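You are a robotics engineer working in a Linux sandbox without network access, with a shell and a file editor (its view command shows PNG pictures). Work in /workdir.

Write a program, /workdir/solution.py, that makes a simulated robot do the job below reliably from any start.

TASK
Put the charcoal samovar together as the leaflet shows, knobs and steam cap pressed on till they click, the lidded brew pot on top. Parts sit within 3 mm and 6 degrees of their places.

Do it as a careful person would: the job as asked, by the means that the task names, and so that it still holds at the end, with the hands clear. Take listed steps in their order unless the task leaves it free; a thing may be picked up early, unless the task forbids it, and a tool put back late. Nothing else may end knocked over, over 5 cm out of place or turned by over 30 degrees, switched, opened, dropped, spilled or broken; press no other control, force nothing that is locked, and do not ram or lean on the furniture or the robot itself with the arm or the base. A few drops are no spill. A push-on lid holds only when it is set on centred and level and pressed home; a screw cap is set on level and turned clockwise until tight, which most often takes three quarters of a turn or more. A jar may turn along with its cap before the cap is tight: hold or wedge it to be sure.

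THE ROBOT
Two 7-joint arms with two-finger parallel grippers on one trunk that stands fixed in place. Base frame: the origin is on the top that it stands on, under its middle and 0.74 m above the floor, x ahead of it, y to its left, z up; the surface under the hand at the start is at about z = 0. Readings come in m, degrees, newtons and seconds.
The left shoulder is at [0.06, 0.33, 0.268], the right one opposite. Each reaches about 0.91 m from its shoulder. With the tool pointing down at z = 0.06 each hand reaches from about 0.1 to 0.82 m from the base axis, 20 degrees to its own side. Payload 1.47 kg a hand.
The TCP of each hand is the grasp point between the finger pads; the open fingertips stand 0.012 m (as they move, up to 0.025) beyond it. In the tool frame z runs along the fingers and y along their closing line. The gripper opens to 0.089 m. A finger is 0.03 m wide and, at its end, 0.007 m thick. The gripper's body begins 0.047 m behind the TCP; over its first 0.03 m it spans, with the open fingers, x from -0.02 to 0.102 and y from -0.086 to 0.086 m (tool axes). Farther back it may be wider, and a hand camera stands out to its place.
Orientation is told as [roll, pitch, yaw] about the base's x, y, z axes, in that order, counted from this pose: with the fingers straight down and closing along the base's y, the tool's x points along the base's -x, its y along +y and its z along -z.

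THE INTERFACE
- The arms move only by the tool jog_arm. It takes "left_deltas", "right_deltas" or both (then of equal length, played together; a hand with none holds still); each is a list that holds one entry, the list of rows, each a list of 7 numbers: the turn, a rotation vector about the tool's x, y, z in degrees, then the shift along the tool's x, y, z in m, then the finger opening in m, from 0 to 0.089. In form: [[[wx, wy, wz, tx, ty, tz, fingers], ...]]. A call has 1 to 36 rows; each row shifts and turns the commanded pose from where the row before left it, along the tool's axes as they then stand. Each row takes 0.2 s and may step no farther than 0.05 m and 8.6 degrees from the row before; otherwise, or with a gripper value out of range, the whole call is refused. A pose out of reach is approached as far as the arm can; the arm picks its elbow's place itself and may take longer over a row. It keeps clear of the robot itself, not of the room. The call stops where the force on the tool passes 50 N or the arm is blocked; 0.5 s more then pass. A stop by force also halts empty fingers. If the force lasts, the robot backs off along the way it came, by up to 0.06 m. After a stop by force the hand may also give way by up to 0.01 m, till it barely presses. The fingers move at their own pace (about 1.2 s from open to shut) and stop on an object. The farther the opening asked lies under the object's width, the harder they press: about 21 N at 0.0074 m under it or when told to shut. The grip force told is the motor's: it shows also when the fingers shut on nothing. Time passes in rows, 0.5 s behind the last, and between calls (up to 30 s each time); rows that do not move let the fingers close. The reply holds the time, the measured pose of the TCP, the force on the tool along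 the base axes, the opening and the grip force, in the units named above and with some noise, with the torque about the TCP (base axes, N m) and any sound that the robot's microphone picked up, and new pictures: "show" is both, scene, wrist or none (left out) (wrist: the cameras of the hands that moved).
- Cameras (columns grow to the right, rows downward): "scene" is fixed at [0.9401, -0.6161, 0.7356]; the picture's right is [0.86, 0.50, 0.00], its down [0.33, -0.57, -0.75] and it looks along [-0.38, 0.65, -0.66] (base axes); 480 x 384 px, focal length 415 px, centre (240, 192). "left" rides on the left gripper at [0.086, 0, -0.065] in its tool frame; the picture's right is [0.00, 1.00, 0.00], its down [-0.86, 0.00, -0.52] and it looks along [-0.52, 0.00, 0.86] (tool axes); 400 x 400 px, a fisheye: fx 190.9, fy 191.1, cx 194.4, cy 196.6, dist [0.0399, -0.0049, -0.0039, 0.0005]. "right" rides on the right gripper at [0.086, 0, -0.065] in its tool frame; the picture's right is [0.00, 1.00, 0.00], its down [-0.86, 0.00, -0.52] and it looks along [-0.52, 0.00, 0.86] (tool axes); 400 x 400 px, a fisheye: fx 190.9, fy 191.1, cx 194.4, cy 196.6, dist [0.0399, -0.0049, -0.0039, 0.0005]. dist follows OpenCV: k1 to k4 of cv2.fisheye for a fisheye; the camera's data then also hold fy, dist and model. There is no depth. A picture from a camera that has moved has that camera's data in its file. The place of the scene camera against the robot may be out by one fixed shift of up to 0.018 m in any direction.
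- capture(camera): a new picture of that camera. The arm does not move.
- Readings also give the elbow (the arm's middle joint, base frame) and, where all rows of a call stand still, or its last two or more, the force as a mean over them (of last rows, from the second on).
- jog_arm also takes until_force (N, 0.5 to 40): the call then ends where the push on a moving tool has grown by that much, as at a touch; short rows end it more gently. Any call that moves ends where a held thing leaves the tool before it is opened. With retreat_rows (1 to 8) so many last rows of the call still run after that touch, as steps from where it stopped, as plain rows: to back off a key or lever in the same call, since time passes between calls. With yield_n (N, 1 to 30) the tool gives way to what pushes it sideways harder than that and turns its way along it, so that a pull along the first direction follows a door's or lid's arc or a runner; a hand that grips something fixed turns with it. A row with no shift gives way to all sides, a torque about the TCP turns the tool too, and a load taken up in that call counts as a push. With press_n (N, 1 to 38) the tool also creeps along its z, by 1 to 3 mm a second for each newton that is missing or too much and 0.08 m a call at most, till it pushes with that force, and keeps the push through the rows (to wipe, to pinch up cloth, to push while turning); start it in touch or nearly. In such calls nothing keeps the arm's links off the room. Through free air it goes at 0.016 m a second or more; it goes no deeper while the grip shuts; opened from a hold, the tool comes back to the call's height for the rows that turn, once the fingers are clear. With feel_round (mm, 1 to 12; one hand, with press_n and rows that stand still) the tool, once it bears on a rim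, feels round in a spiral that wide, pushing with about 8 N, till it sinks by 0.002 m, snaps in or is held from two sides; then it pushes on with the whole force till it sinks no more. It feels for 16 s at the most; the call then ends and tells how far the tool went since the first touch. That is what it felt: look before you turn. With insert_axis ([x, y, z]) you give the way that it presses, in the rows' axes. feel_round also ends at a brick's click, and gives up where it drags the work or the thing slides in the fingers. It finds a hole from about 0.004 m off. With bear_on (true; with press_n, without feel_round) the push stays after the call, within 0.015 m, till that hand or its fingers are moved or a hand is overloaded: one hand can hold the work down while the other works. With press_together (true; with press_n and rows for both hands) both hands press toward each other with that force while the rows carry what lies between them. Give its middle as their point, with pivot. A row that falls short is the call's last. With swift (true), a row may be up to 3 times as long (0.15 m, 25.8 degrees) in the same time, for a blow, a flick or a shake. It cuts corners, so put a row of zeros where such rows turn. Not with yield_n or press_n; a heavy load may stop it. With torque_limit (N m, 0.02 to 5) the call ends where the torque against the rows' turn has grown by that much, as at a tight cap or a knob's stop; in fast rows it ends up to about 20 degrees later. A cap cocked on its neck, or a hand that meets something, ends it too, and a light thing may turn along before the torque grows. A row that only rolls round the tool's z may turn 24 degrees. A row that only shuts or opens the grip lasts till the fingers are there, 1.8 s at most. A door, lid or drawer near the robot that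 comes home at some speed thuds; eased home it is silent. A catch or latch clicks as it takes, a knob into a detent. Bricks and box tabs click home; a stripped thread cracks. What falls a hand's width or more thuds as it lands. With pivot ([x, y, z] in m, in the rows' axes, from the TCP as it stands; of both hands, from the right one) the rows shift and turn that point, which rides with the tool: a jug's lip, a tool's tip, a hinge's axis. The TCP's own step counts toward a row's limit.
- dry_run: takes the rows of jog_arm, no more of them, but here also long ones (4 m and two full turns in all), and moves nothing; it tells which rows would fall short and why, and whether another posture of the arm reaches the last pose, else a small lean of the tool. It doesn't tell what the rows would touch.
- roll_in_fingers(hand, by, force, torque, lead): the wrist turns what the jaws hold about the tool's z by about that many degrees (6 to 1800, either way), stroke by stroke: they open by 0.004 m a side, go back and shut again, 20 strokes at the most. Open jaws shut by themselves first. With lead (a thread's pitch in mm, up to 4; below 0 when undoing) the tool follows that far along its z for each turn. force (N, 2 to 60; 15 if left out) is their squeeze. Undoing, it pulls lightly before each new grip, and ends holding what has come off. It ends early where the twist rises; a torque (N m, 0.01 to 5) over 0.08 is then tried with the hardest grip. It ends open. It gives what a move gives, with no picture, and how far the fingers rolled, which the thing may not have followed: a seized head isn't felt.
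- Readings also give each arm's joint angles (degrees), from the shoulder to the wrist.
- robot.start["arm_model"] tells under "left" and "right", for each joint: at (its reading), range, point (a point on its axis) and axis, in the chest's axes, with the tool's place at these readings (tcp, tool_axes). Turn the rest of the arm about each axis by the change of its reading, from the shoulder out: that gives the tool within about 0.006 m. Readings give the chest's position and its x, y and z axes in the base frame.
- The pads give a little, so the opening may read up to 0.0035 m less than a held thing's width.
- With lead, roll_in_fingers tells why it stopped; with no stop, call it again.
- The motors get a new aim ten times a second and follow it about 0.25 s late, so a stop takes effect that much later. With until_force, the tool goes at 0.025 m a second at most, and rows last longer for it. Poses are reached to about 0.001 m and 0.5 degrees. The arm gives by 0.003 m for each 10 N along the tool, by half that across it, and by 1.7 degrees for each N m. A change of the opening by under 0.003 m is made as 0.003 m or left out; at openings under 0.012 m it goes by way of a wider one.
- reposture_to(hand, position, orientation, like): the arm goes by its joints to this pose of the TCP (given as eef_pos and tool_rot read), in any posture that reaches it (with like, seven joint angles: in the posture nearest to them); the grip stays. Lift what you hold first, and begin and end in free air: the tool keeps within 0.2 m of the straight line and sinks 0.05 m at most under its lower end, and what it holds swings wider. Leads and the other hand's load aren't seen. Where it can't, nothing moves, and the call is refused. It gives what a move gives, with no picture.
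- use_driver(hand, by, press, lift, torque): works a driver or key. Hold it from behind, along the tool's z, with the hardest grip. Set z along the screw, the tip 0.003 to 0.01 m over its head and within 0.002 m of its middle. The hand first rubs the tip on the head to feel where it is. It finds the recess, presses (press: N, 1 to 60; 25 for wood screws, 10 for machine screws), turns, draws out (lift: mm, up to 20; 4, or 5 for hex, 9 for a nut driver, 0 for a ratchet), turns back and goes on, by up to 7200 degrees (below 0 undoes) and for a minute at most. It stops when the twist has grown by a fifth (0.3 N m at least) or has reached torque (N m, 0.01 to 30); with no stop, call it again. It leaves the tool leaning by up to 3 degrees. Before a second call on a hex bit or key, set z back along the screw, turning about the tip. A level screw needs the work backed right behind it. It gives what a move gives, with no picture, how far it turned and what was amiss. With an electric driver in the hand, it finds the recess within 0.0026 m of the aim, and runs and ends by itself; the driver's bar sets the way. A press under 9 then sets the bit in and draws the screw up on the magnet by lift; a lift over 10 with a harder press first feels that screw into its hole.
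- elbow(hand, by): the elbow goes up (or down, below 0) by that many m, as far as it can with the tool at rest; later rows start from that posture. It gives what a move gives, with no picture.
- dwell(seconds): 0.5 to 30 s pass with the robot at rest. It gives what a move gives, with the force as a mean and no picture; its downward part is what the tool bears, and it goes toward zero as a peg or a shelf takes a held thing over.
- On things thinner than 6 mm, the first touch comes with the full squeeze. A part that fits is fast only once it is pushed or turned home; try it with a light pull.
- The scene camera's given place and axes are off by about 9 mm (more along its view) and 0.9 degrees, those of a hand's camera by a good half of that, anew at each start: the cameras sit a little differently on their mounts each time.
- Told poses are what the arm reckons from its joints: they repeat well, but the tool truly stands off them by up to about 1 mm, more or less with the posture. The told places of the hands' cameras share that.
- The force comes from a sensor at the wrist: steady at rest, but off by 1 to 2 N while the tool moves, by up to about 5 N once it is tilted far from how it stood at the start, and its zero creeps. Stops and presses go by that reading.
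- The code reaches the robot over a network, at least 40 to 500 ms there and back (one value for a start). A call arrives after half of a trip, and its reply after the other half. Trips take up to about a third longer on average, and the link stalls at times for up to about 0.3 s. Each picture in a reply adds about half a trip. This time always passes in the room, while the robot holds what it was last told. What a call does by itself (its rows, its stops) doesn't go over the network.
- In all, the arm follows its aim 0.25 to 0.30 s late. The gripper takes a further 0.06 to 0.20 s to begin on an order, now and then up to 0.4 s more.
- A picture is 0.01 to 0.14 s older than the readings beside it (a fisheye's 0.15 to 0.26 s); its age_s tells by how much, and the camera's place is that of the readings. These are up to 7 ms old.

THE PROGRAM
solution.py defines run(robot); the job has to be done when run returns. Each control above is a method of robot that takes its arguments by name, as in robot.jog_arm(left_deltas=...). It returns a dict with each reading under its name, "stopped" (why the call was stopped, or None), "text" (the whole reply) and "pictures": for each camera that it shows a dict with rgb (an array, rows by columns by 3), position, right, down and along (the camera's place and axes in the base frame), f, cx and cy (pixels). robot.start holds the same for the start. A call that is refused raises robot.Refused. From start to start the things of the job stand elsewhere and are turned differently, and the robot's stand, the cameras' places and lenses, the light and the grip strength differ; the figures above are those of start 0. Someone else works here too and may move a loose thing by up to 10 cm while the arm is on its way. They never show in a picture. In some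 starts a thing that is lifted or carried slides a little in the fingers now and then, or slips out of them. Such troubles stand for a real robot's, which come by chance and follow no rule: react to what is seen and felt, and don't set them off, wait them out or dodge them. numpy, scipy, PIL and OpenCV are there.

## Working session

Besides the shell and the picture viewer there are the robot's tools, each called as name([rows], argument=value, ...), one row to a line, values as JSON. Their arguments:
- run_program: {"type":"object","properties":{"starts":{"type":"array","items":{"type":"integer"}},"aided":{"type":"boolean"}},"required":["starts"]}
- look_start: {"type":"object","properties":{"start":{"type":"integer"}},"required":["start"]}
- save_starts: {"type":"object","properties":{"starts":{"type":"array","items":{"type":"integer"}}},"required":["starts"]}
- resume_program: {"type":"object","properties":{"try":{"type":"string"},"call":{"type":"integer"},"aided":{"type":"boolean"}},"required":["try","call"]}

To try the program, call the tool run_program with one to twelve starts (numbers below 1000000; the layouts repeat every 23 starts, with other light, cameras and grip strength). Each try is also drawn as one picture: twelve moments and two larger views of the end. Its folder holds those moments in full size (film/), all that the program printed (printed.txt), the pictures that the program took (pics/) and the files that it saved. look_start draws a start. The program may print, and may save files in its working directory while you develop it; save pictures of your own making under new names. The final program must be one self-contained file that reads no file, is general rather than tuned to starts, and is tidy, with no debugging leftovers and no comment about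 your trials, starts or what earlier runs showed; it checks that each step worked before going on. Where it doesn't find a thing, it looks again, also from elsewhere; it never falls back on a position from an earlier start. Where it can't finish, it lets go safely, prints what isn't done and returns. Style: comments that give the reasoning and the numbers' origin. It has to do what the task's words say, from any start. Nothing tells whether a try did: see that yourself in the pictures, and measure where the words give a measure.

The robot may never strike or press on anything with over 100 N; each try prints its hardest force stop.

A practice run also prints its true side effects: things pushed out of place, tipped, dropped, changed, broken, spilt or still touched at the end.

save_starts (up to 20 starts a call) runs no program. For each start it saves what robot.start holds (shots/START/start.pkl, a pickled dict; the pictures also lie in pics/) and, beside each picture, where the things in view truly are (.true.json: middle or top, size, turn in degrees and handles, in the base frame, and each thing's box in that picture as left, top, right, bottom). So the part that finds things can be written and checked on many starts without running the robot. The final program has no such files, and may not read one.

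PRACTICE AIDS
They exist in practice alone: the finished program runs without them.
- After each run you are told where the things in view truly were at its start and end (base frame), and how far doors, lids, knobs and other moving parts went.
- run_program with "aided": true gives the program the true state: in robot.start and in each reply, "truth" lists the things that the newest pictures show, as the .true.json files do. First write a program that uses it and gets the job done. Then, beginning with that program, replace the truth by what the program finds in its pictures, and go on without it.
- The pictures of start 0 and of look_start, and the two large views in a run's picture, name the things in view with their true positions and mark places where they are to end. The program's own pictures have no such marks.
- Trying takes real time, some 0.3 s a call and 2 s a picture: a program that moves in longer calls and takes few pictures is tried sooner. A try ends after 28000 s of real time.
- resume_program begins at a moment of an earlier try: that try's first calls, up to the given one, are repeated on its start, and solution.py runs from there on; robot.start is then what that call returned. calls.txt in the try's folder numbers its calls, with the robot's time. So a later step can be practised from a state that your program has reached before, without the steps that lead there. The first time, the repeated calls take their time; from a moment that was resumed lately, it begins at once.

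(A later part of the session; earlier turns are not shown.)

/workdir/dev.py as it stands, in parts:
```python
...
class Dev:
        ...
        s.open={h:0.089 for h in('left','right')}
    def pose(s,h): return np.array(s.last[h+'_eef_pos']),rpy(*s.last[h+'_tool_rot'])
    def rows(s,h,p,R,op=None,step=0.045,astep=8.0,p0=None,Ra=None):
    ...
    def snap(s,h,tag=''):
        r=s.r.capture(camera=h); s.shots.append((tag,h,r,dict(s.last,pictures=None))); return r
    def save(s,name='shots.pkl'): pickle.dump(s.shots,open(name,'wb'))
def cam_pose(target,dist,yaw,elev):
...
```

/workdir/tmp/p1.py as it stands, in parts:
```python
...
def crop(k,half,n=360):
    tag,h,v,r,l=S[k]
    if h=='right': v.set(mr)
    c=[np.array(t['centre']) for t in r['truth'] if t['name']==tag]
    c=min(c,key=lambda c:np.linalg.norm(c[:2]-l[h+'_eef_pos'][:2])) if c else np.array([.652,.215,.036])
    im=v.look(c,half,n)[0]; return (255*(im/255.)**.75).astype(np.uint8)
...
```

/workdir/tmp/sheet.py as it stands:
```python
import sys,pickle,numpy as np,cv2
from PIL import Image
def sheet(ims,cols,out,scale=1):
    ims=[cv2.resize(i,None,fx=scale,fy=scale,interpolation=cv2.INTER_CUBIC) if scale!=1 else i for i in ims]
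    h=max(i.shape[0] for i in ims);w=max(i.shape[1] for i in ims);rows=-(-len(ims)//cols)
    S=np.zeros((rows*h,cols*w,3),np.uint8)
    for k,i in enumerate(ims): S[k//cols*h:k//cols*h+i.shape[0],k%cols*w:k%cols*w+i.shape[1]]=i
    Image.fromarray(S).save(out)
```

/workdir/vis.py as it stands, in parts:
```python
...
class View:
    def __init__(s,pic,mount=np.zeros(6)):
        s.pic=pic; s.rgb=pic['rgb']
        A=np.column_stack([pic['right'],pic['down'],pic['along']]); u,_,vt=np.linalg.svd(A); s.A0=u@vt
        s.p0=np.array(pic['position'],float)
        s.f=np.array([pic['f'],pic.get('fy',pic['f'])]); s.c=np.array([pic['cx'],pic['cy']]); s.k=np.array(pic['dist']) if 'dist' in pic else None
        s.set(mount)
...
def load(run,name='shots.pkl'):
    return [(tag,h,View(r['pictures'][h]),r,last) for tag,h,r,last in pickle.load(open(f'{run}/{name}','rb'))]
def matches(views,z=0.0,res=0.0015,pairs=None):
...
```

View /workdir/tmp/a.png

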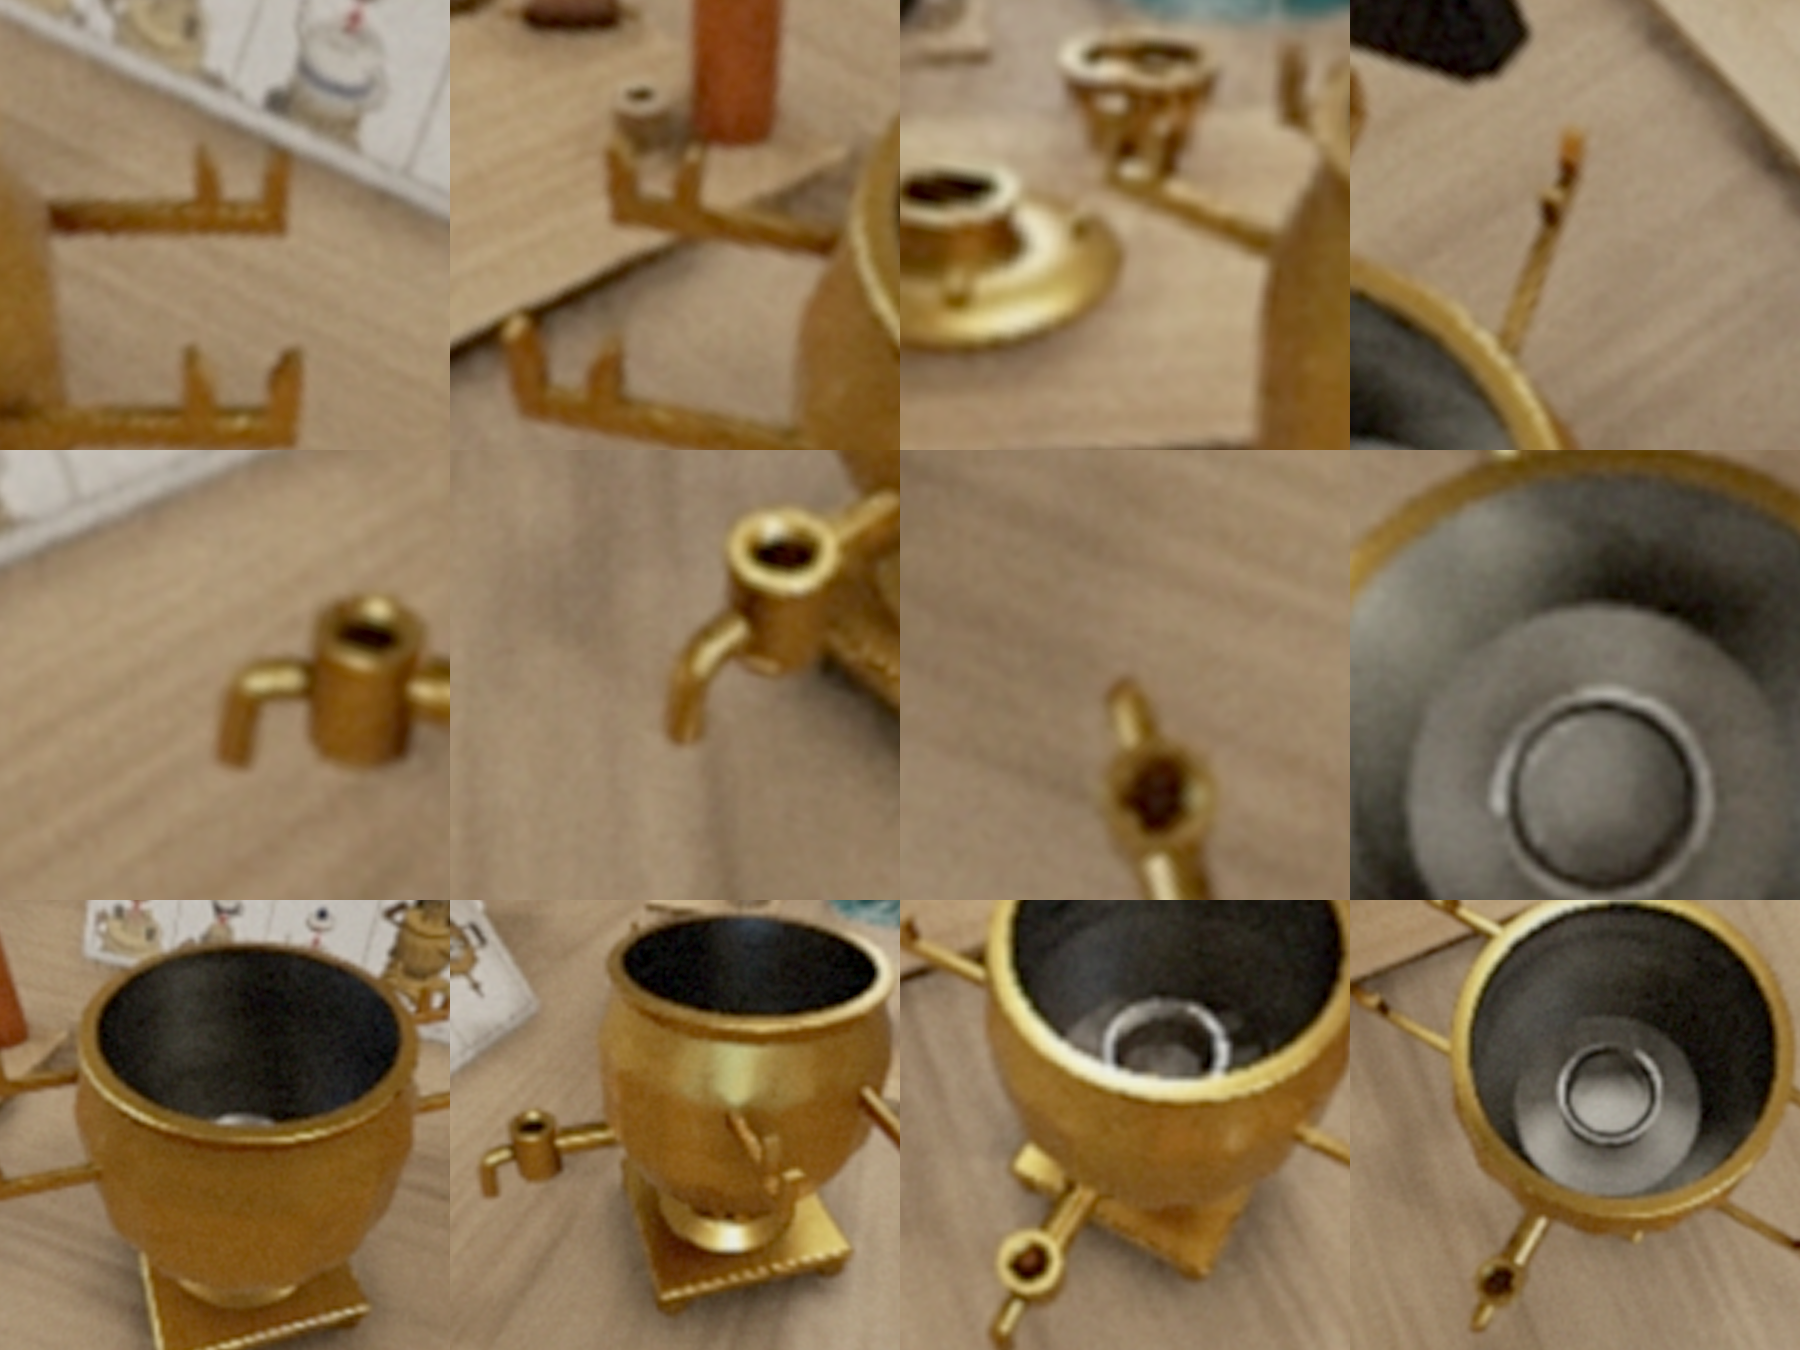

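```bash
cd /workdir; mkdir -p src; cat > src/10_geometry.py <<'E'
import cv2
import numpy as np
from scipy import ndimage
from scipy.spatial.transform import Rotation

MM = 0.001
X, Y, Z = np.eye(3)


# ---------------------------------------------------------------- geometry

def unit(v):
    return v / np.maximum(np.linalg.norm(v, axis=-1, keepdims=True), 1e-12)


def turn(vector):
    """Rotation matrix of a rotation vector in degrees."""
    return cv2.Rodrigues(np.radians(np.asarray(vector, float)))[0]


def turn_of(matrix):
    """Rotation vector, in degrees, of a rotation matrix."""
    return Rotation.from_matrix(matrix).as_rotvec(degrees=True)


def angle(a, b):
    return np.degrees(np.arccos(np.clip(unit(a) @ unit(b), -1, 1)))


def heading(degrees):
    return turn(Z * degrees) @ X


def bearing(v):
    return np.degrees(np.arctan2(v[1], v[0]))


def swing(a, b):
    """The shortest rotation that takes direction a to direction b."""
    axis = np.cross(a, b)
    if np.linalg.norm(axis) < 1e-9:
        axis = np.cross(a, X if abs(a[0]) < 0.9 else Y)
    return turn(unit(axis) * angle(a, b))


class Pose:
    """A rigid placement: rotation R, then shift p."""

    def __init__(self, p=(0, 0, 0), R=np.eye(3)):
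        self.p, self.R = np.array(p, float), np.array(R, float)

    def __matmul__(self, other):
        return Pose(self(other.p), self.R @ other.R)

    def __call__(self, points):
        return np.asarray(points, float) @ self.R.T + self.p

    @property
    def inv(self):
        return Pose(-self.p @ self.R, self.R.T)

    @property
    def axis(self):
        return self.R[:, 2]

    def shifted(self, by):
        return Pose(self.p + by, self.R)

    def nudged(self, step):
        """Shifted by step[:3] and turned by step[3:] about its own origin, in the outer frame's axes."""
        return Pose(self.p + step[:3], turn(step[3:]) @ self.R)


class View:
    """One picture with the place of its camera, corrected by the camera's measured mounting error."""

    def __init__(self, picture, mount=Pose()):
        u, _, vt = np.linalg.svd(np.column_stack([picture[k] for k in ('right', 'down', 'along')]))
        self.told = Pose(picture['position'], u @ vt)
        self.pose = self.told @ mount
        self.rgb = picture['rgb']
        self.image = self.rgb.astype(np.float32)
        self.focal = np.array([picture['f'], picture.get('fy', picture['f'])])
        self.centre = np.array([picture['cx'], picture['cy']])
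        self.dist = picture.get('dist')

    def stretch(self, theta):
        k, t = self.dist, theta * theta
        return 1 + t * (k[0] + t * (k[1] + t * (k[2] + t * k[3])))

    def project(self, points):
        q = (points - self.pose.p) @ self.pose.R
        r = np.maximum(np.hypot(q[..., 0], q[..., 1]), 1e-12)
        theta = np.arctan2(r, q[..., 2])
        return q[..., :2] * (theta * self.stretch(theta) / r)[..., None] * self.focal + self.centre

    def rays(self, pixels):
        m = (pixels - self.centre) / self.focal
        theta = r = np.maximum(np.linalg.norm(m, axis=-1, keepdims=True), 1e-12)
        for _ in range(4):
            theta = r / self.stretch(theta)
        return np.concatenate([m * np.sin(theta) / r, np.cos(theta)], -1) @ self.pose.R.T

    def shows(self, pixels):
        """The lens lights a circle of some 210 px; its rim is dim and smeared."""
        inside = (pixels > 3).all(-1) & (pixels < np.array(self.rgb.shape[1::-1]) - 4).all(-1)
        return inside & (np.linalg.norm(pixels - self.centre, axis=-1) < 195)


def sample(image, pixels):
    """Bilinear values of an image at pixel positions of any array shape."""
    flat = pixels.reshape(-1, 2).astype(np.float32)
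    grid = np.resize(flat, (len(flat) // 1024 + 1, 1024, 2)) if len(flat) else np.zeros((1, 1, 2), np.float32)
    values = cv2.remap(image, grid, None, cv2.INTER_LINEAR, borderMode=cv2.BORDER_REPLICATE)
    return values.reshape(-1, *image.shape[2:])[:len(flat)].reshape(pixels.shape[:-1] + image.shape[2:])


# ---------------------------------------------------------------- solid models

WOOD, BRASS, BLACK, BROWN, COPPER, WHITE, BLUE, TIN = range(8)


class Lathe:
    """A solid of revolution. The profile is (radius, height) in mm, counterclockwise round the material;
    a third entry changes the material from that corner on."""

    def __init__(self, material, profile, at=(0, 0, 0), axis=Z):
        self.frame = Pose(np.array(at) * MM, swing(Z, unit(np.array(axis, float))))
        self.corners = np.array([c[:2] for c in profile]) * MM
        self.materials = []
        for corner in profile[:-1]:
            material = corner[2] if len(corner) > 2 else material
            self.materials.append(material)


class Prism:
    """A convex polygon (x, z in mm, counterclockwise) drawn out from y0 to y1, then turned by R."""

    def __init__(self, material, polygon, y0, y1, R=np.eye(3)):
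        self.material = material
        self.ends = [np.array([(x, y, z) for x, z in polygon]) * MM @ R.T for y in (y0, y1)]
        along = unit(self.ends[1][0] - self.ends[0][0])
        sides = unit(np.cross(along, np.roll(self.ends[0], -1, 0) - self.ends[0]))
        sides *= np.sign(((self.ends[0] - self.ends[0].mean(0)) * sides).sum(1))[:, None]
        self.normals = np.vstack([sides, -along, along])
        self.offsets = (self.normals * np.vstack([self.ends[0], self.ends[0][0], self.ends[1][0]])).sum(1)


def rod(material, radius, start, end):
    axis = np.subtract(end, start)
    length = np.linalg.norm(axis)
    return Lathe(material, [(0, 0), (radius, 0), (radius, length), (0, length)], start, axis)


def block(material, low, high):
    return Prism(material, [(low[0], low[2]), (high[0], low[2]), (high[0], high[2]), (low[0], high[2])],
                 low[1], high[1])


def spread(length, spacing, least=1):
    """Evenly spaced fractions of a line, none at its ends."""
    n = max(least, int(length / spacing + 0.37))
    return (np.arange(n) + 0.5) / n


class Shape:
    """A union of lathes and prisms that can tell its edges from a viewpoint and be hit by rays."""

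    def __init__(self, pieces, spacing=1.5):
        self.pieces, self.spacing = pieces, spacing * MM
        self.prisms = [p for p in pieces if isinstance(p, Prism)]
        cones, rims = [], []
        for lathe in pieces:
            if isinstance(lathe, Lathe):
                self._add_lathe(lathe, cones, rims)
        for prism in self.prisms:
            self._add_prism(prism, rims)
        self.origins = np.array([c[0].p for c in cones]).reshape(-1, 3)
        self.frames = np.array([c[0].R for c in cones]).reshape(-1, 3, 3)
        self.starts, self.ends, self.slopes = (np.array([c[k] for c in cones]).reshape(-1, 2) for k in (1, 2, 3))
        self.materials = np.array([c[4] for c in cones] + [p.material for p in self.prisms])
        self.rims = [np.concatenate(column) for column in zip(*rims)]
        runs = [spread(np.linalg.norm(c[2] - c[1]), self.spacing) for c in cones]
        self.limb_cone = np.repeat(np.arange(len(cones)), [len(r) for r in runs]).astype(int)
        self.limb_run = np.concatenate(runs + [[]])

    def _add_lathe(self, lathe, cones, rims):
        steps = unit(np.diff(lathe.corners, axis=0))
        slopes = np.column_stack([steps[:, 1], -steps[:, 0]])
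        for k, material in enumerate(lathe.materials):
            cones.append((lathe.frame, lathe.corners[k], lathe.corners[k + 1], slopes[k], material))
            r, z = lathe.corners[k]
            if r > 0:
                phi = 2 * np.pi * spread(2 * np.pi * r, self.spacing, 12)
                out = np.column_stack([np.cos(phi), np.sin(phi), 0 * phi]) @ lathe.frame.R.T
                axis = lathe.frame.axis
                sharp = slopes[k] @ slopes[k - 1] < 0.8 or material != lathe.materials[k - 1]
                rims.append((lathe.frame.p + r * out + z * axis, np.cross(axis, out),
                             *(s[0] * out + s[1] * axis for s in (slopes[k - 1], slopes[k])),
                             np.full(len(phi), sharp)))

    def _add_prism(self, prism, rims):
        n = len(prism.ends[0])
        for k in range(n):
            lines = [(prism.ends[0][k], prism.ends[1][k], (k - 1) % n)]
            lines += [(prism.ends[e][k], prism.ends[e][(k + 1) % n], n + e) for e in (0, 1)]
            for a, b, other in lines:
                run = spread(np.linalg.norm(b - a), self.spacing)[:, None]
                ones = np.ones_like(run)
                rims.append((a + run * (b - a), ones * unit(b - a), ones * prism.normals[k],
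                             ones * prism.normals[other], np.full(len(run), True)))

    def edges(self, eye):
        """Points, tangents and validity of all creases and contours, hidden ones included."""
        points, tangents, first, second, sharp = self.rims
        front = [((eye - points) * normal).sum(1) > 0 for normal in (first, second)]
        found = [(points, tangents, (front[0] != front[1]) | (sharp & front[0]))]
        # On a cone the contour lies at the two azimuths where the normal is square to the line of sight.
        local = np.einsum('sij,si->sj', self.frames, eye - self.origins)
        cosine = (((self.slopes * self.starts).sum(1) - self.slopes[:, 1] * local[:, 2])
                  / (self.slopes[:, 0] * np.hypot(local[:, 0], local[:, 1]) + 1e-12))
        c = self.limb_cone
        step = (self.ends - self.starts)[c]
        place = self.starts[c] + self.limb_run[:, None] * step
        for side in (-1, 1):
            phi = np.arctan2(local[:, 1], local[:, 0]) + side * np.arccos(np.clip(cosine, -1, 1))
            out = (self.frames[:, :, 0] * np.cos(phi)[:, None] + self.frames[:, :, 1] * np.sin(phi)[:, None])[c]
            axis = self.frames[c, :, 2]
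            found.append((self.origins[c] + place[:, :1] * out + place[:, 1:] * axis,
                          unit(step[:, :1] * out + step[:, 1:] * axis), np.abs(cosine[c]) < 1))
        return [np.concatenate(column) for column in zip(*found)]

    def cast(self, eye, rays):
        """Distance to the first hit of each ray from the eye (inf for a miss), and the material there."""
        hits = []
        if len(self.origins):
            axes, off = self.frames[:, :, 2], eye - self.origins
            z0, dz = (off * axes).sum(1), rays @ axes.T
            a, b, c = 1 - dz * dz, rays @ off.T - z0 * dz, (off * off).sum(1) - z0 * z0
            nr, nz = self.slopes.T
            rest = (self.slopes * self.starts).sum(1) - nz * z0
            qa, qb = nr * nr * a - (nz * dz) ** 2, nr * nr * b + rest * nz * dz
            root = np.sqrt(np.maximum(qb * qb - qa * (nr * nr * c - rest * rest), 0))
            t = (-qb + np.array([-1, 1])[:, None, None] * root) / np.where(np.abs(qa) < 1e-14, 1e-14, qa)
            dr = np.sqrt(np.maximum((a * t + 2 * b) * t + c, 0)) - self.starts[:, 0]
            dh = z0 + t * dz - self.starts[:, 1]
            run = nr * dh - nz * dr
            good = (t > 0) & (np.abs(nr * dr + nz * dh) < 1e-6) & (run >= 0)
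            good &= run <= np.linalg.norm(self.ends - self.starts, axis=1)
            hits.append(np.where(good, t, np.inf).min(0))
        for prism in self.prisms:
            speed = rays @ prism.normals.T + 1e-15
            t = (prism.offsets - prism.normals @ eye) / speed
            enter, leave = np.where(speed < 0, t, 0).max(1), np.where(speed > 0, t, np.inf).min(1)
            hits.append(np.where((enter < leave) & (enter > 0), enter, np.inf)[:, None])
        hits = np.hstack(hits)
        distance = hits.min(1)
        return distance, np.where(np.isfinite(distance), self.materials[hits.argmin(1)], -1)
E
cat > build.sh <<'E'
#!/bin/bash
cd /workdir; python3 - <<'P'
import glob
open('sol.py','w').write('\n\n'.join(open(f).read().rstrip('\n')+'\n' for f in sorted(glob.glob('src/*.py'))))
P
E
chmod +x build.sh; ./build.sh
cat > dv.py <<'E'
"""dev helpers on top of sol.py"""
import os; os.environ['OPENBLAS_NUM_THREADS']='1'; os.environ['OMP_NUM_THREADS']='1'
import sys,pickle,json; sys.path.insert(0,'/workdir'); sys.path.insert(0,'/workdir/tmp')
from sol import *
from sheet import sheet
np.set_printoptions(precision=2,suppress=True,linewidth=160)
def shots(run,name='shots.pkl'):
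    import glob
    run=glob.glob(f'/workdir/runs/{run}*')[0]
    return pickle.load(open(f'{run}/{name}','rb'))
def crop(v,P,half,n=400,gamma=.75,up=Z):
    z=np.asarray(P)-v.pose.p; D=np.linalg.norm(z); z=z/D
    x=unit(np.cross(z,up)); y=np.cross(z,x)
    g=(np.arange(n)-(n-1)/2)*2*half/n
    Q=np.asarray(P)+g[None,:,None]*x+g[:,None,None]*y
    uv=v.project(Q).astype(np.float32)
    im=cv2.remap(v.rgb,uv,None,cv2.INTER_CUBIC); im=(255*(im/255.)**gamma).astype(np.uint8)
    def to(Xp):
        q=np.asarray(Xp)-v.pose.p; return np.stack([q@x,q@y],-1)/(q@z)[...,None]*D*n/(2*half)+(n-1)/2
    return im,to
def vis_edges(shape,pose,v):
    eye=pose.inv(v.pose.p); P,T,ok=shape.edges(eye); idx=np.nonzero(ok)[0]
    d=np.linalg.norm(P[idx]-eye,axis=1); t,_=shape.cast(eye,(P[idx]-eye)/d[:,None])
    return pose(P[idx[t>d-3e-4]])
def dots(im,uv,col=(0,255,255),r=0):
    for u,w in uv:
        if abs(u)<1e4 and abs(w)<1e4: cv2.circle(im,(int(round(u)),int(round(w))),r,col,-1)
def overlay(v,shape,pose,half,n=400,centre=None,r=0,up=Z):
    im,to=crop(v,pose.p if centre is None else pose(centre),half,n,up=up); dots(im,to(vis_edges(shape,pose,v)),r=r); return im
def mount6(m): return Pose(m[:3],turn(m[3:]))
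def gn(fun,x,steps,prior,scales,x0=None):
    x=np.array(x,float); x0=np.zeros_like(x) if x0 is None else x0; prior=np.asarray(prior,float)
    for sc in scales:
        r=fun(x); Jm=np.stack([(fun(x+e)-r)/h for e,h in zip(np.diag(steps),steps)],1)
        dx=np.zeros_like(x)
        for _ in range(5):
            w=1/(1+((r+Jm@dx)/sc)**2)**2/sc**2
            H=Jm.T@(Jm*w[:,None])+np.diag(1/prior**2)
            dx=-np.linalg.solve(H,Jm.T@(w*r)+(x-x0)/prior**2)
        x=x+dx
    return x,np.sqrt(np.diag(np.linalg.inv(H)))
E
cat > tmp/ortho.py <<'E'
# project pictures onto a vertical plane through the samovar's axis, with a mm grid, to read off sizes
from dv import *
S=shots('006'); m=mount6([-.00035,-.001,.0119,.75,.81,-.07])
B=Pose([.521,-.04,0],turn(Z*-54))
def plane(k,o,u,w,ur,wr,res):
    v=View(S[k][2]['pictures']['right'],m)
    us=np.arange(*ur,res); ws=np.arange(*wr,res)[::-1]
    Q=B((np.array(o)+us[None,:,None]*np.array(u)+ws[:,None,None]*np.array(w))*MM)
    im=cv2.remap(v.rgb,v.project(Q).astype(np.float32),None,cv2.INTER_CUBIC); im=(255*(im/255.)**.7).astype(np.uint8)
    for a in range(int(np.ceil(ur[0]/10))*10,ur[1],10):
        x=int((a-ur[0])/res); im[::4,x]=(0,255,255); cv2.putText(im,str(a),(x,10),0,.35,(255,255,255))
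    for a in range(int(np.ceil(wr[0]/10))*10,wr[1],10):
        y=min(len(ws)-1,int((wr[1]-a)/res)); im[y,::4]=(0,255,255); cv2.putText(im,str(a),(0,y),0,.35,(255,255,255))
    return im
if __name__=='__main__':
  ims=[plane(18,(0,0,0),Y,Z,(-125,-45),(50,110),.14),plane(6,(0,0,0),Y,Z,(-125,-45),(50,110),.14),plane(20,(0,0,88),Y,X,(-125,-45),(-30,30),.14),
  plane(9,(0,23,0),X,Z,(-110,-30),(90,150),.14),plane(12,(0,23,0),X,Z,(30,110),(90,150),.14),plane(11,(0,0,118),X,Y,(30,110),(-30,30),.14),
  plane(12,(0,0,0),X,Z,(-80,80),(0,160),.36),plane(18,(0,0,0),Y,Z,(-80,80),(0,160),.36),plane(11,(0,0,150),X,Y,(-80,80),(-80,80),.36)]
  sheet(ims,3,'tmp/a.png')
E
PYTHONPATH=. python3 tmp/ortho.py
```

```text
Traceback (most recent call last):
  File "/workdir/tmp/ortho.py", line 2, in <module>
    from dv import *
  File "/workdir/dv.py", line 4, in <module>
    from sol import *
  File "/workdir/sol.py", line 1, in <module>
    import cv2
ModuleNotFoundError: No module named 'cv2'
```

View /workdir/tmp/a.png

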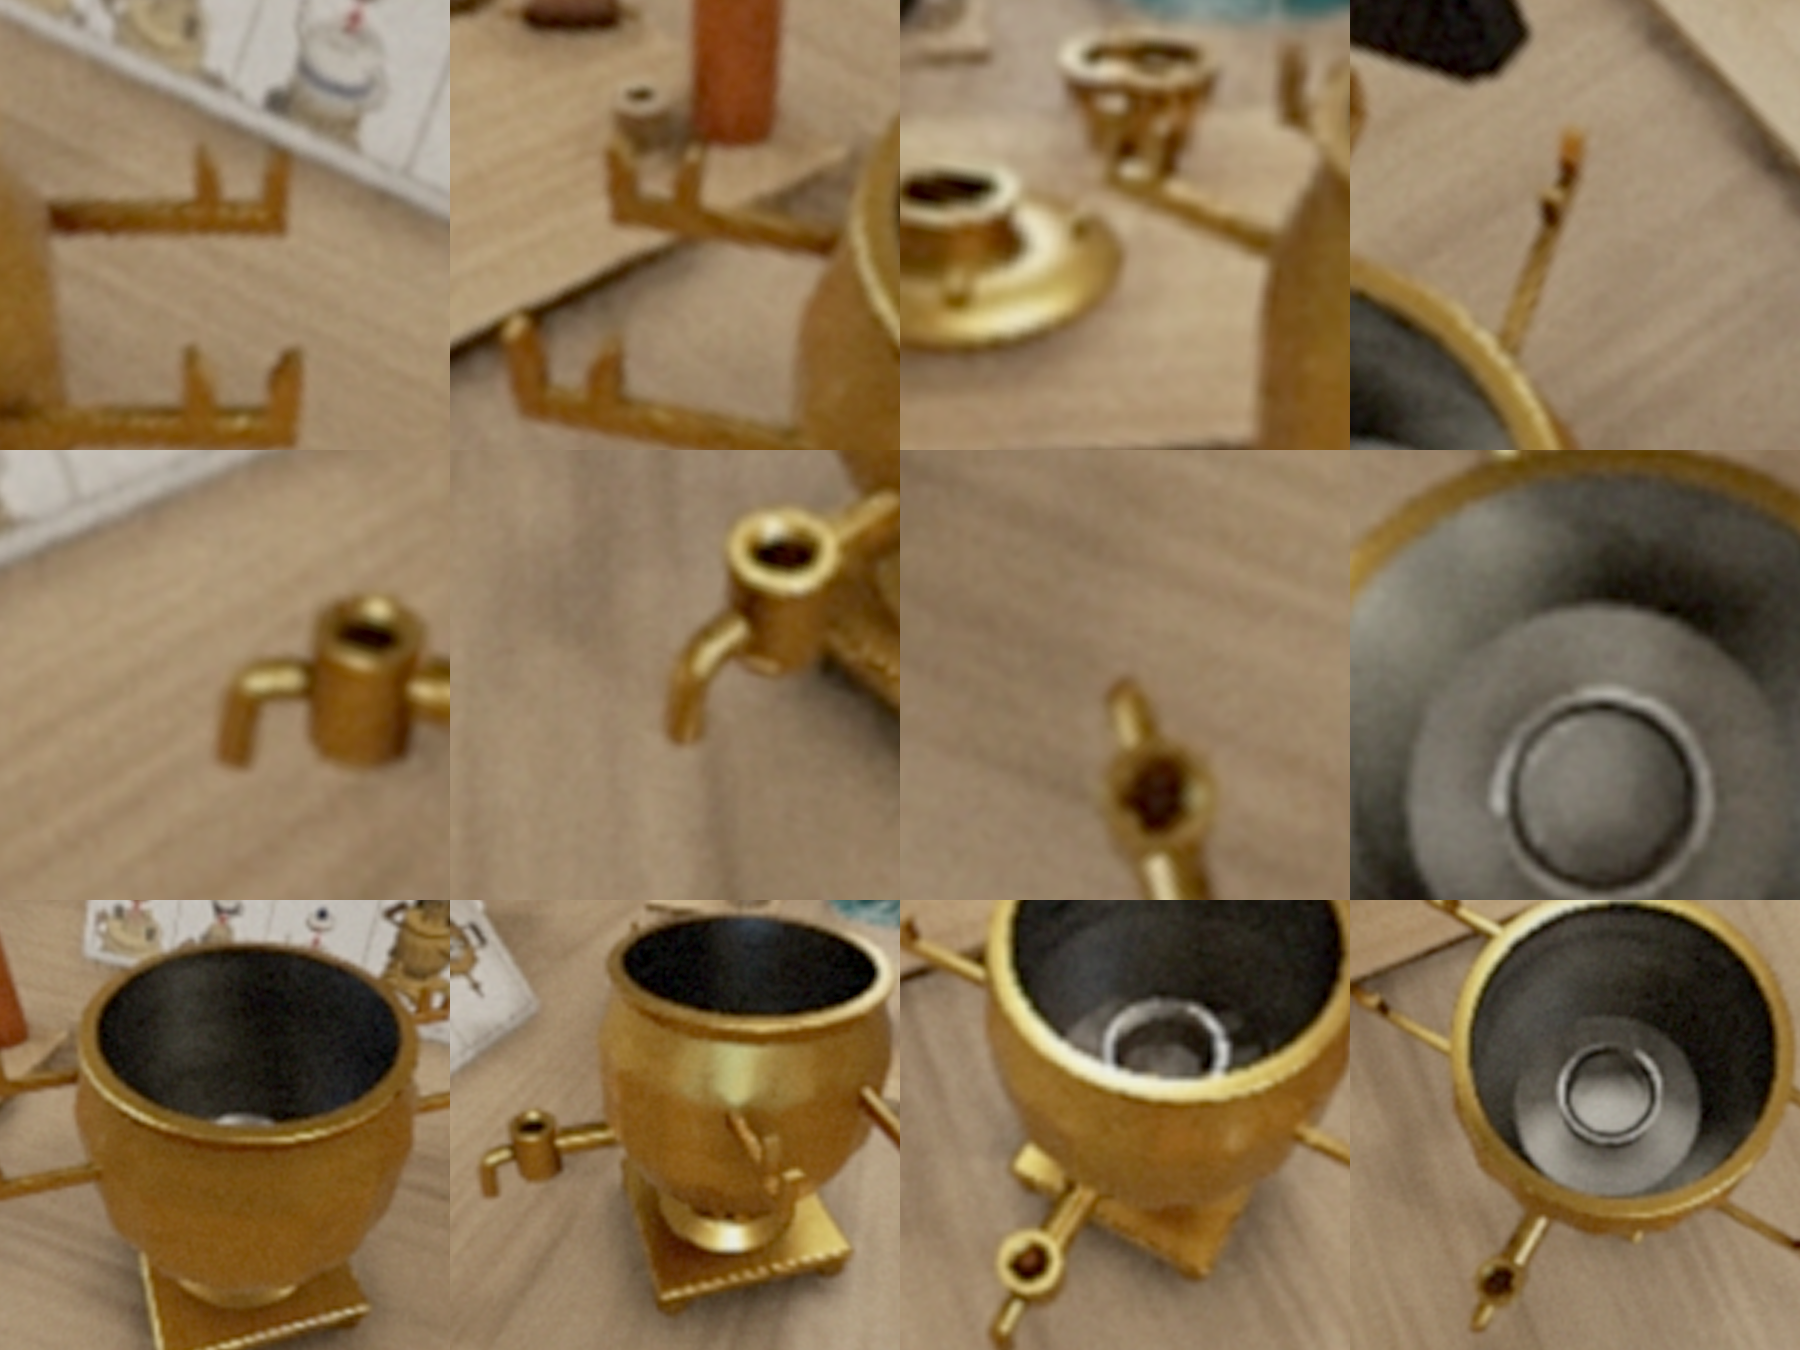

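```bash
cd /workdir; cat > py <<'E'
#!/bin/bash
cd /workdir; OMP_NUM_THREADS=1 OPENBLAS_NUM_THREADS=1 PYTHONPATH=/workdir:/workdir/tmp:$PYTHONPATH exec python3 "$@"
E
chmod +x py; sed -i 's/^B=Pose(.*/B=Pose([.521,-.04,0],turn(Z*-54))@Pose([0,.0265,0])/' tmp/ortho.py; ./py tmp/ortho.py
```

```text
(no output)
```

View /workdir/tmp/a.png

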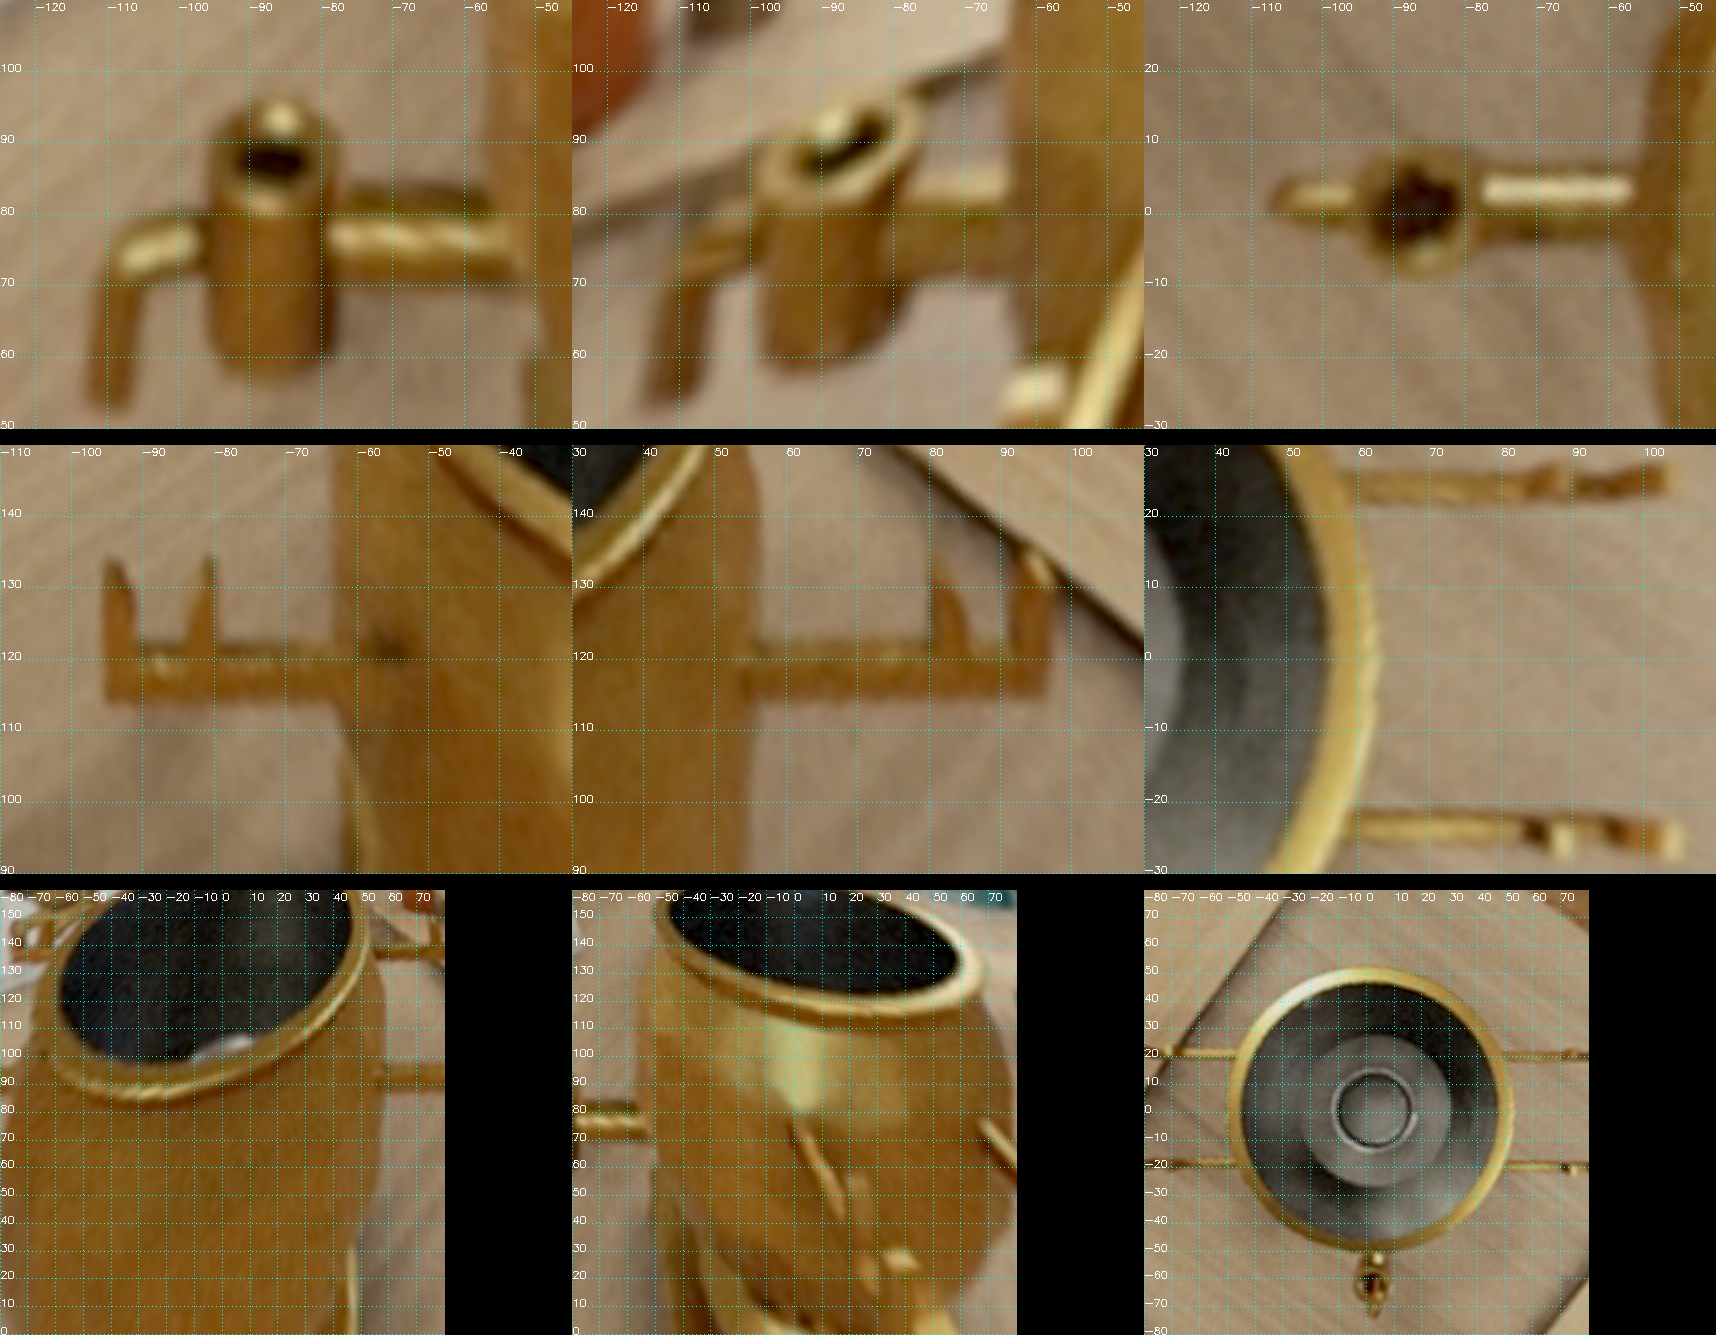

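```bash
cd /workdir; cat > mb.py <<'E'
"""dev: model building by edge fits with free shape parameters"""
from dv import *
def find_edges(shape,pose,v,reach,hiders=(),inner=True,minc=10):
    eye=pose.inv(v.pose.p); P,T,ok=shape.edges(eye); idx=np.nonzero(ok)[0]
    d=np.linalg.norm(P[idx]-eye,axis=1); t,_=shape.cast(eye,(P[idx]-eye)/d[:,None]); idx=idx[t>d-3e-4]
    W=pose(P[idx]); uv=v.project(W); al=v.project(pose(P[idx]+1e-4*T[idx]))-uv
    L=np.linalg.norm(al,axis=1)/1e-4*shape.spacing; al=unit(al); n=al[:,::-1]*[1,-1]
    keep=v.shows(uv)&(L>0.25)
    rays=[v.rays(uv+s*1.5*n) for s in(-1,1)]; d=np.linalg.norm(W-v.pose.p,axis=1)
    for sh,po in hiders:
        for r in rays: keep&=sh.cast(po.inv(v.pose.p),r@po.R)[0]>d
    (ta,ma),(tb,mb_)=[shape.cast(eye,r@pose.R) for r in rays]
    if not inner: keep&=ma!=mb_
    idx,uv,al,n,L,ma,mb_=idx[keep],uv[keep],al[keep],n[keep],L[keep],ma[keep],mb_[keep]
    s=np.arange(-reach-1.5,reach+1.51,0.5)
    prof=sum(sample(v.image,uv[:,None]+s[None,:,None]*n[:,None]+k*al[:,None]) for k in(-1,0,1))/3
    g=np.linalg.norm(prof[:,3:]-prof[:,:-3],axis=2); sc=(s[3:]+s[:-3])/2
    peak=(g[:,1:-1]>=g[:,:-2])&(g[:,1:-1]>g[:,2:])
    k=(g[:,1:-1]*peak*np.exp(-.5*(sc[1:-1]/reach*1.3)**2)).argmax(1); i=np.arange(len(k))
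    a,b,c=g[i,k],g[i,k+1],g[i,k+2]
    off=sc[k+1]+.25*(a-c)/np.minimum(a-2*b+c,-1e-6)
    good=peak[i,k]&(b>minc)
    w=np.sqrt(np.minimum(L,1.5)/1.5)*np.minimum(b/35,1)*np.where(ma!=mb_,1,.5)
    return idx[good],(uv+off[:,None]*n)[good],n[good],w[good]
def tool_of(l,h):
    return Pose(l[h+'_eef_pos'],Rotation.from_euler('xyz',l[h+'_tool_rot'],degrees=True).as_matrix()@np.diag([-1.,1,-1]))
def rough_hand(op=89):
    o=op/2
    return Shape([block(BLACK,(-17,o-2,-50),(17,o+13,15 if op>80 else 27)),block(BLACK,(-17,-o-13,-50),(17,-o+2,15 if op>80 else 27)),block(WHITE,(-22,-90,-120),(23,90,-44))],50)
def solve(make,par,free,groups,reaches,inner=True,verbose=True,viewsd=(.0003,.06)):
    """groups: list of dict(pose,posesd(6),views=[(View,hiders,mountkey)]); mounts in MOUNTS[key]=[m6,sd6]"""
    for reach in reaches:
        shape=make(par); names=list(free); data=[]
        keys=sorted({k for g in groups for v,h,k in g['views']})
        nv=sum(len(g['views']) for g in groups)
        N=len(names)+6*len(groups)+6*len(keys)+6*nv; o1=len(names); o2=o1+6*len(groups); o3=o2+6*len(keys)
        alt=[make({**par,nm:par[nm]+1e-3}) for nm in names]
        Js=[];rs=[];ws=[];iv=0;x0=np.zeros(N);sd=np.ones(N);sd[:o1]=[free[nm] for nm in names]
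        for gi,g in enumerate(groups):
            sd[o1+6*gi:o1+6*gi+6]=g['sd']
            for v,hid,key in g['views']:
                if not hasattr(v,'own'): v.own=np.zeros(6)
                m=MOUNTS[key][0]; v.pose=v.told@mount6(m+v.own); pose=g['pose']
                idx,uv,n,w=find_edges(shape,pose,v,reach,hid,inner)
                eye=pose.inv(v.pose.p); P=shape.edges(eye)[0][idx]
                f=lambda W:((v.project(W)-uv)*n).sum(1)
                r=f(pose(P)); J=np.zeros((len(r),N))
                for k,a in enumerate(alt):
                    Q=a.edges(eye)[0]
                    J[:,k]=(f(pose(Q[idx]))-r)/1e-3
                for k in range(6):
                    e=np.zeros(6); e[k]=1e-6 if k<3 else 1e-4
                    J[:,o1+6*gi+k]=(f(pose.nudged(e)(P))-r)/e[k]
                    v.pose=v.told@mount6(m+v.own+e); J[:,o2+6*keys.index(key)+k]=J[:,o3+6*iv+k]=(f(pose(P))-r)/e[k]; v.pose=v.told@mount6(m+v.own)
                sd[o2+6*keys.index(key):][:6]=MOUNTS[key][1]; sd[o3+6*iv:][:6]=np.repeat(viewsd,3); x0[o3+6*iv:][:6]=-v.own
                Js.append(J);rs.append(r);ws.append(w);iv+=1
        J=np.vstack(Js);r=np.concatenate(rs);w0=np.concatenate(ws)**2;sc=max(.5,reach/3);dx=np.zeros(N)
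        for _ in range(6):
            w=w0/(1+((r+J@dx)/sc)**2)**2/sc**2/4
            H=J.T@(J*w[:,None])+np.diag(1/sd**2); dx=-np.linalg.solve(H,J.T@(w*r)-x0/sd**2)
        err=np.sqrt(np.diag(np.linalg.inv(H)))
        for k,nm in enumerate(names): par[nm]+=dx[k]
        iv=0
        for gi,g in enumerate(groups):
            g['pose']=g['pose'].nudged(dx[o1+6*gi:o1+6*gi+6])
            for v,h,k in g['views']: v.own+=dx[o3+6*iv:][:6]; iv+=1
        for k,key in enumerate(keys): MOUNTS[key][0]=MOUNTS[key][0]+dx[o2+6*k:][:6]
        for g in groups:
            for v,h,k in g['views']: v.pose=v.told@mount6(MOUNTS[k][0]+v.own)
    if verbose:
        print('med',np.median(abs(r+J@dx)).round(3),len(r),' '.join(f'{nm}={par[nm]:.2f}({err[k]:.2f})' for k,nm in enumerate(names)))
        for k,key in enumerate(keys):
            if max(MOUNTS[key][1])>1e-5: print(key,MOUNTS[key][0]*[1e3,1e3,1e3,1,1,1],err[o2+6*k:][:6]*[1e3,1e3,1e3,1,1,1])
        for g in groups: print('pose',g['pose'].p*1e3,turn_of(g['pose'].R),'tilt',angle(g['pose'].axis,Z).round(1))
    return make(par)
MOUNTS={}
class D(dict):
    __getattr__=dict.__getitem__
E
cat > tmp/m_sam.py <<'E'
from mb import *
def make(p):
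    p=D(p)
    pcs=[Lathe(BRASS,[(0,52),(24,52),(p.r1,p.z1),(p.r2,p.z2),(p.r3,p.z3),(p.r4,p.z4),(p.r5,143),(p.ro,p.zo),(p.ro2,p.zt),(p.ri,p.zi,TIN),(52,120),(49,90),(p.rf,p.zf),(p.rs,p.zf),(p.rs,p.zs),(p.rs2,p.zs),(p.rb,p.zb),(p.rb,p.zf),(0,p.zf)]),
      Lathe(BRASS,[(0,p.tz0),(p.tr,p.tz0),(p.tr,p.tz),(p.tc,p.tz),(p.th,p.tz-2.5,BLACK),(p.th,70),(0,70)],(0,-p.ty,0)),
      rod(BRASS,p.pr,(0,-40,p.pz),(0,-p.ty+7,p.pz)),rod(BRASS,p.sr,(0,-p.ty-7,p.sz0),(0,-p.sy1,p.sz1)),rod(BRASS,p.sr,(0,-p.sy1,p.sz1),(0,-p.sy2,p.sz2)),
      block(BRASS,(-p.b,-p.b,p.bz0),(p.b,p.b,p.bz)),Lathe(BRASS,[(0,p.bz),(p.nr,p.bz),(22,32),(22,52),(0,52)])]
    for R in(np.eye(3),turn(Z*180)):
        for y in(-p.fy,p.fy):
            pcs.append(rod(BRASS,p.fr,R@[50,y,p.fz],R@[p.fe,y,p.fz]))
            for s in(-1,1):
                poly=[(p.fx+s*p.g0,p.fz),(p.fx+s*p.g1,p.fz),(p.fx+s*p.g1,p.ft),(p.fx+s*(p.g1-1),p.ft),(p.fx+s*p.g0,p.fc)]
                pcs.append(Prism(BRASS,poly,y-p.fw,y+p.fw,R))
    return Shape(pcs,2)
par=dict(r1=40,z1=62,r2=54,z2=85,r3=59.5,z3=110,r4=58,z4=128,r5=52.5,ro=52.5,zo=147,ro2=51,zt=150,ri=46.5,zi=149,rf=36,zf=66,rs=20,zs=76,rs2=19,rb=16.7,zb=73,
 tz0=63,tr=9,tz=89,tc=7,th=4.7,ty=87,pr=6,pz=76,sr=3.2,sz0=76,sy1=108,sz1=73,sy2=110,sz2=54,b=48,bz0=11,bz=17,nr=33,fy=24,fr=3,fz=118,fe=96,fx=88,g0=4,g1=8,ft=134,fc=126,fw=2)
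par={k:v+.0123 for k,v in par.items()}
if __name__=='__main__':
  S=shots('006'); MOUNTS['r']=[np.array([-.00035,-.001,.0119,.75,.81,-.07]),np.r_[[.002]*3,[.3]*3]]
  hand=rough_hand()
  g=dict(pose=Pose([.521,-.04,0],turn(Z*-54))@Pose([0,.0265,0]),sd=[.003,.003,1e-9,1e-9,1e-9,2],views=[(View(r['pictures'][h]),[(hand,tool_of(l,h))],'r') for t,h,r,l in S])
  free={k:1.0 for k in par if k!='zt'}
  sh=solve(make,par,free,[g],[4,4,3,3,2,2,1.5,1.5,1.5,1.5])
  pickle.dump((par,MOUNTS,g['pose']),open('tmp/sam.pkl','wb'))
  sheet([overlay(g['views'][k][0],sh,g['pose'],.11,600,(0,0,.085)) for k in(11,12,18,19,20,9)],3,'tmp/a.png')
  print(np.array([v.own for v,h,k in g['views']]).std(0)*[1e3,1e3,1e3,1,1,1])
E
time ./py tmp/m_sam.py
```

```text
med 0.328 23824 r1=39.98(0.91) z1=62.04(0.94) r2=58.25(0.18) z2=85.63(0.52) r3=58.65(0.16) z3=109.71(0.97) r4=57.83(0.16) z4=125.93(0.66) r5=50.49(0.00) ro=52.66(0.17) zo=149.34(0.69) ro2=52.65(0.12) ri=47.07(0.09) zi=150.41(0.09) rf=36.64(0.47) zf=64.36(0.67) rs=18.67(0.22) zs=79.07(0.63) rs2=20.08(0.16) rb=17.05(0.22) zb=72.69(0.96) tz0=66.65(0.38) tr=9.75(0.00) tz=89.73(0.22) tc=6.34(0.11) th=5.69(0.14) ty=88.71(0.18) pr=3.68(0.15) pz=74.81(0.32) sr=3.71(0.12) sz0=78.81(0.72) sy1=110.29(0.33) sz1=72.49(0.55) sy2=111.80(0.34) sz2=56.51(0.55) b=47.65(0.13) bz0=17.58(0.40) bz=17.56(0.35) nr=31.73(0.39) fy=23.70(0.05) fr=2.64(0.03) fz=119.93(0.12) fe=95.82(0.27) fx=88.56(0.17) g0=3.60(0.09) g1=7.87(0.07) ft=133.72(0.17) fc=129.51(0.29) fw=2.00(0.05)
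r [-1.31 -1.71  9.06  0.49  1.14 -0.43] [0.24 0.17 0.37 0.05 0.06 0.08]
pose [543.69 -24.44  -0.  ] [ -0.    -0.   -53.95] tilt 0.0
[0.25 0.26 0.22 0.04 0.03 0.02]
real	0m17.736s
user	0m16.849s
sys	0m0.844s
```

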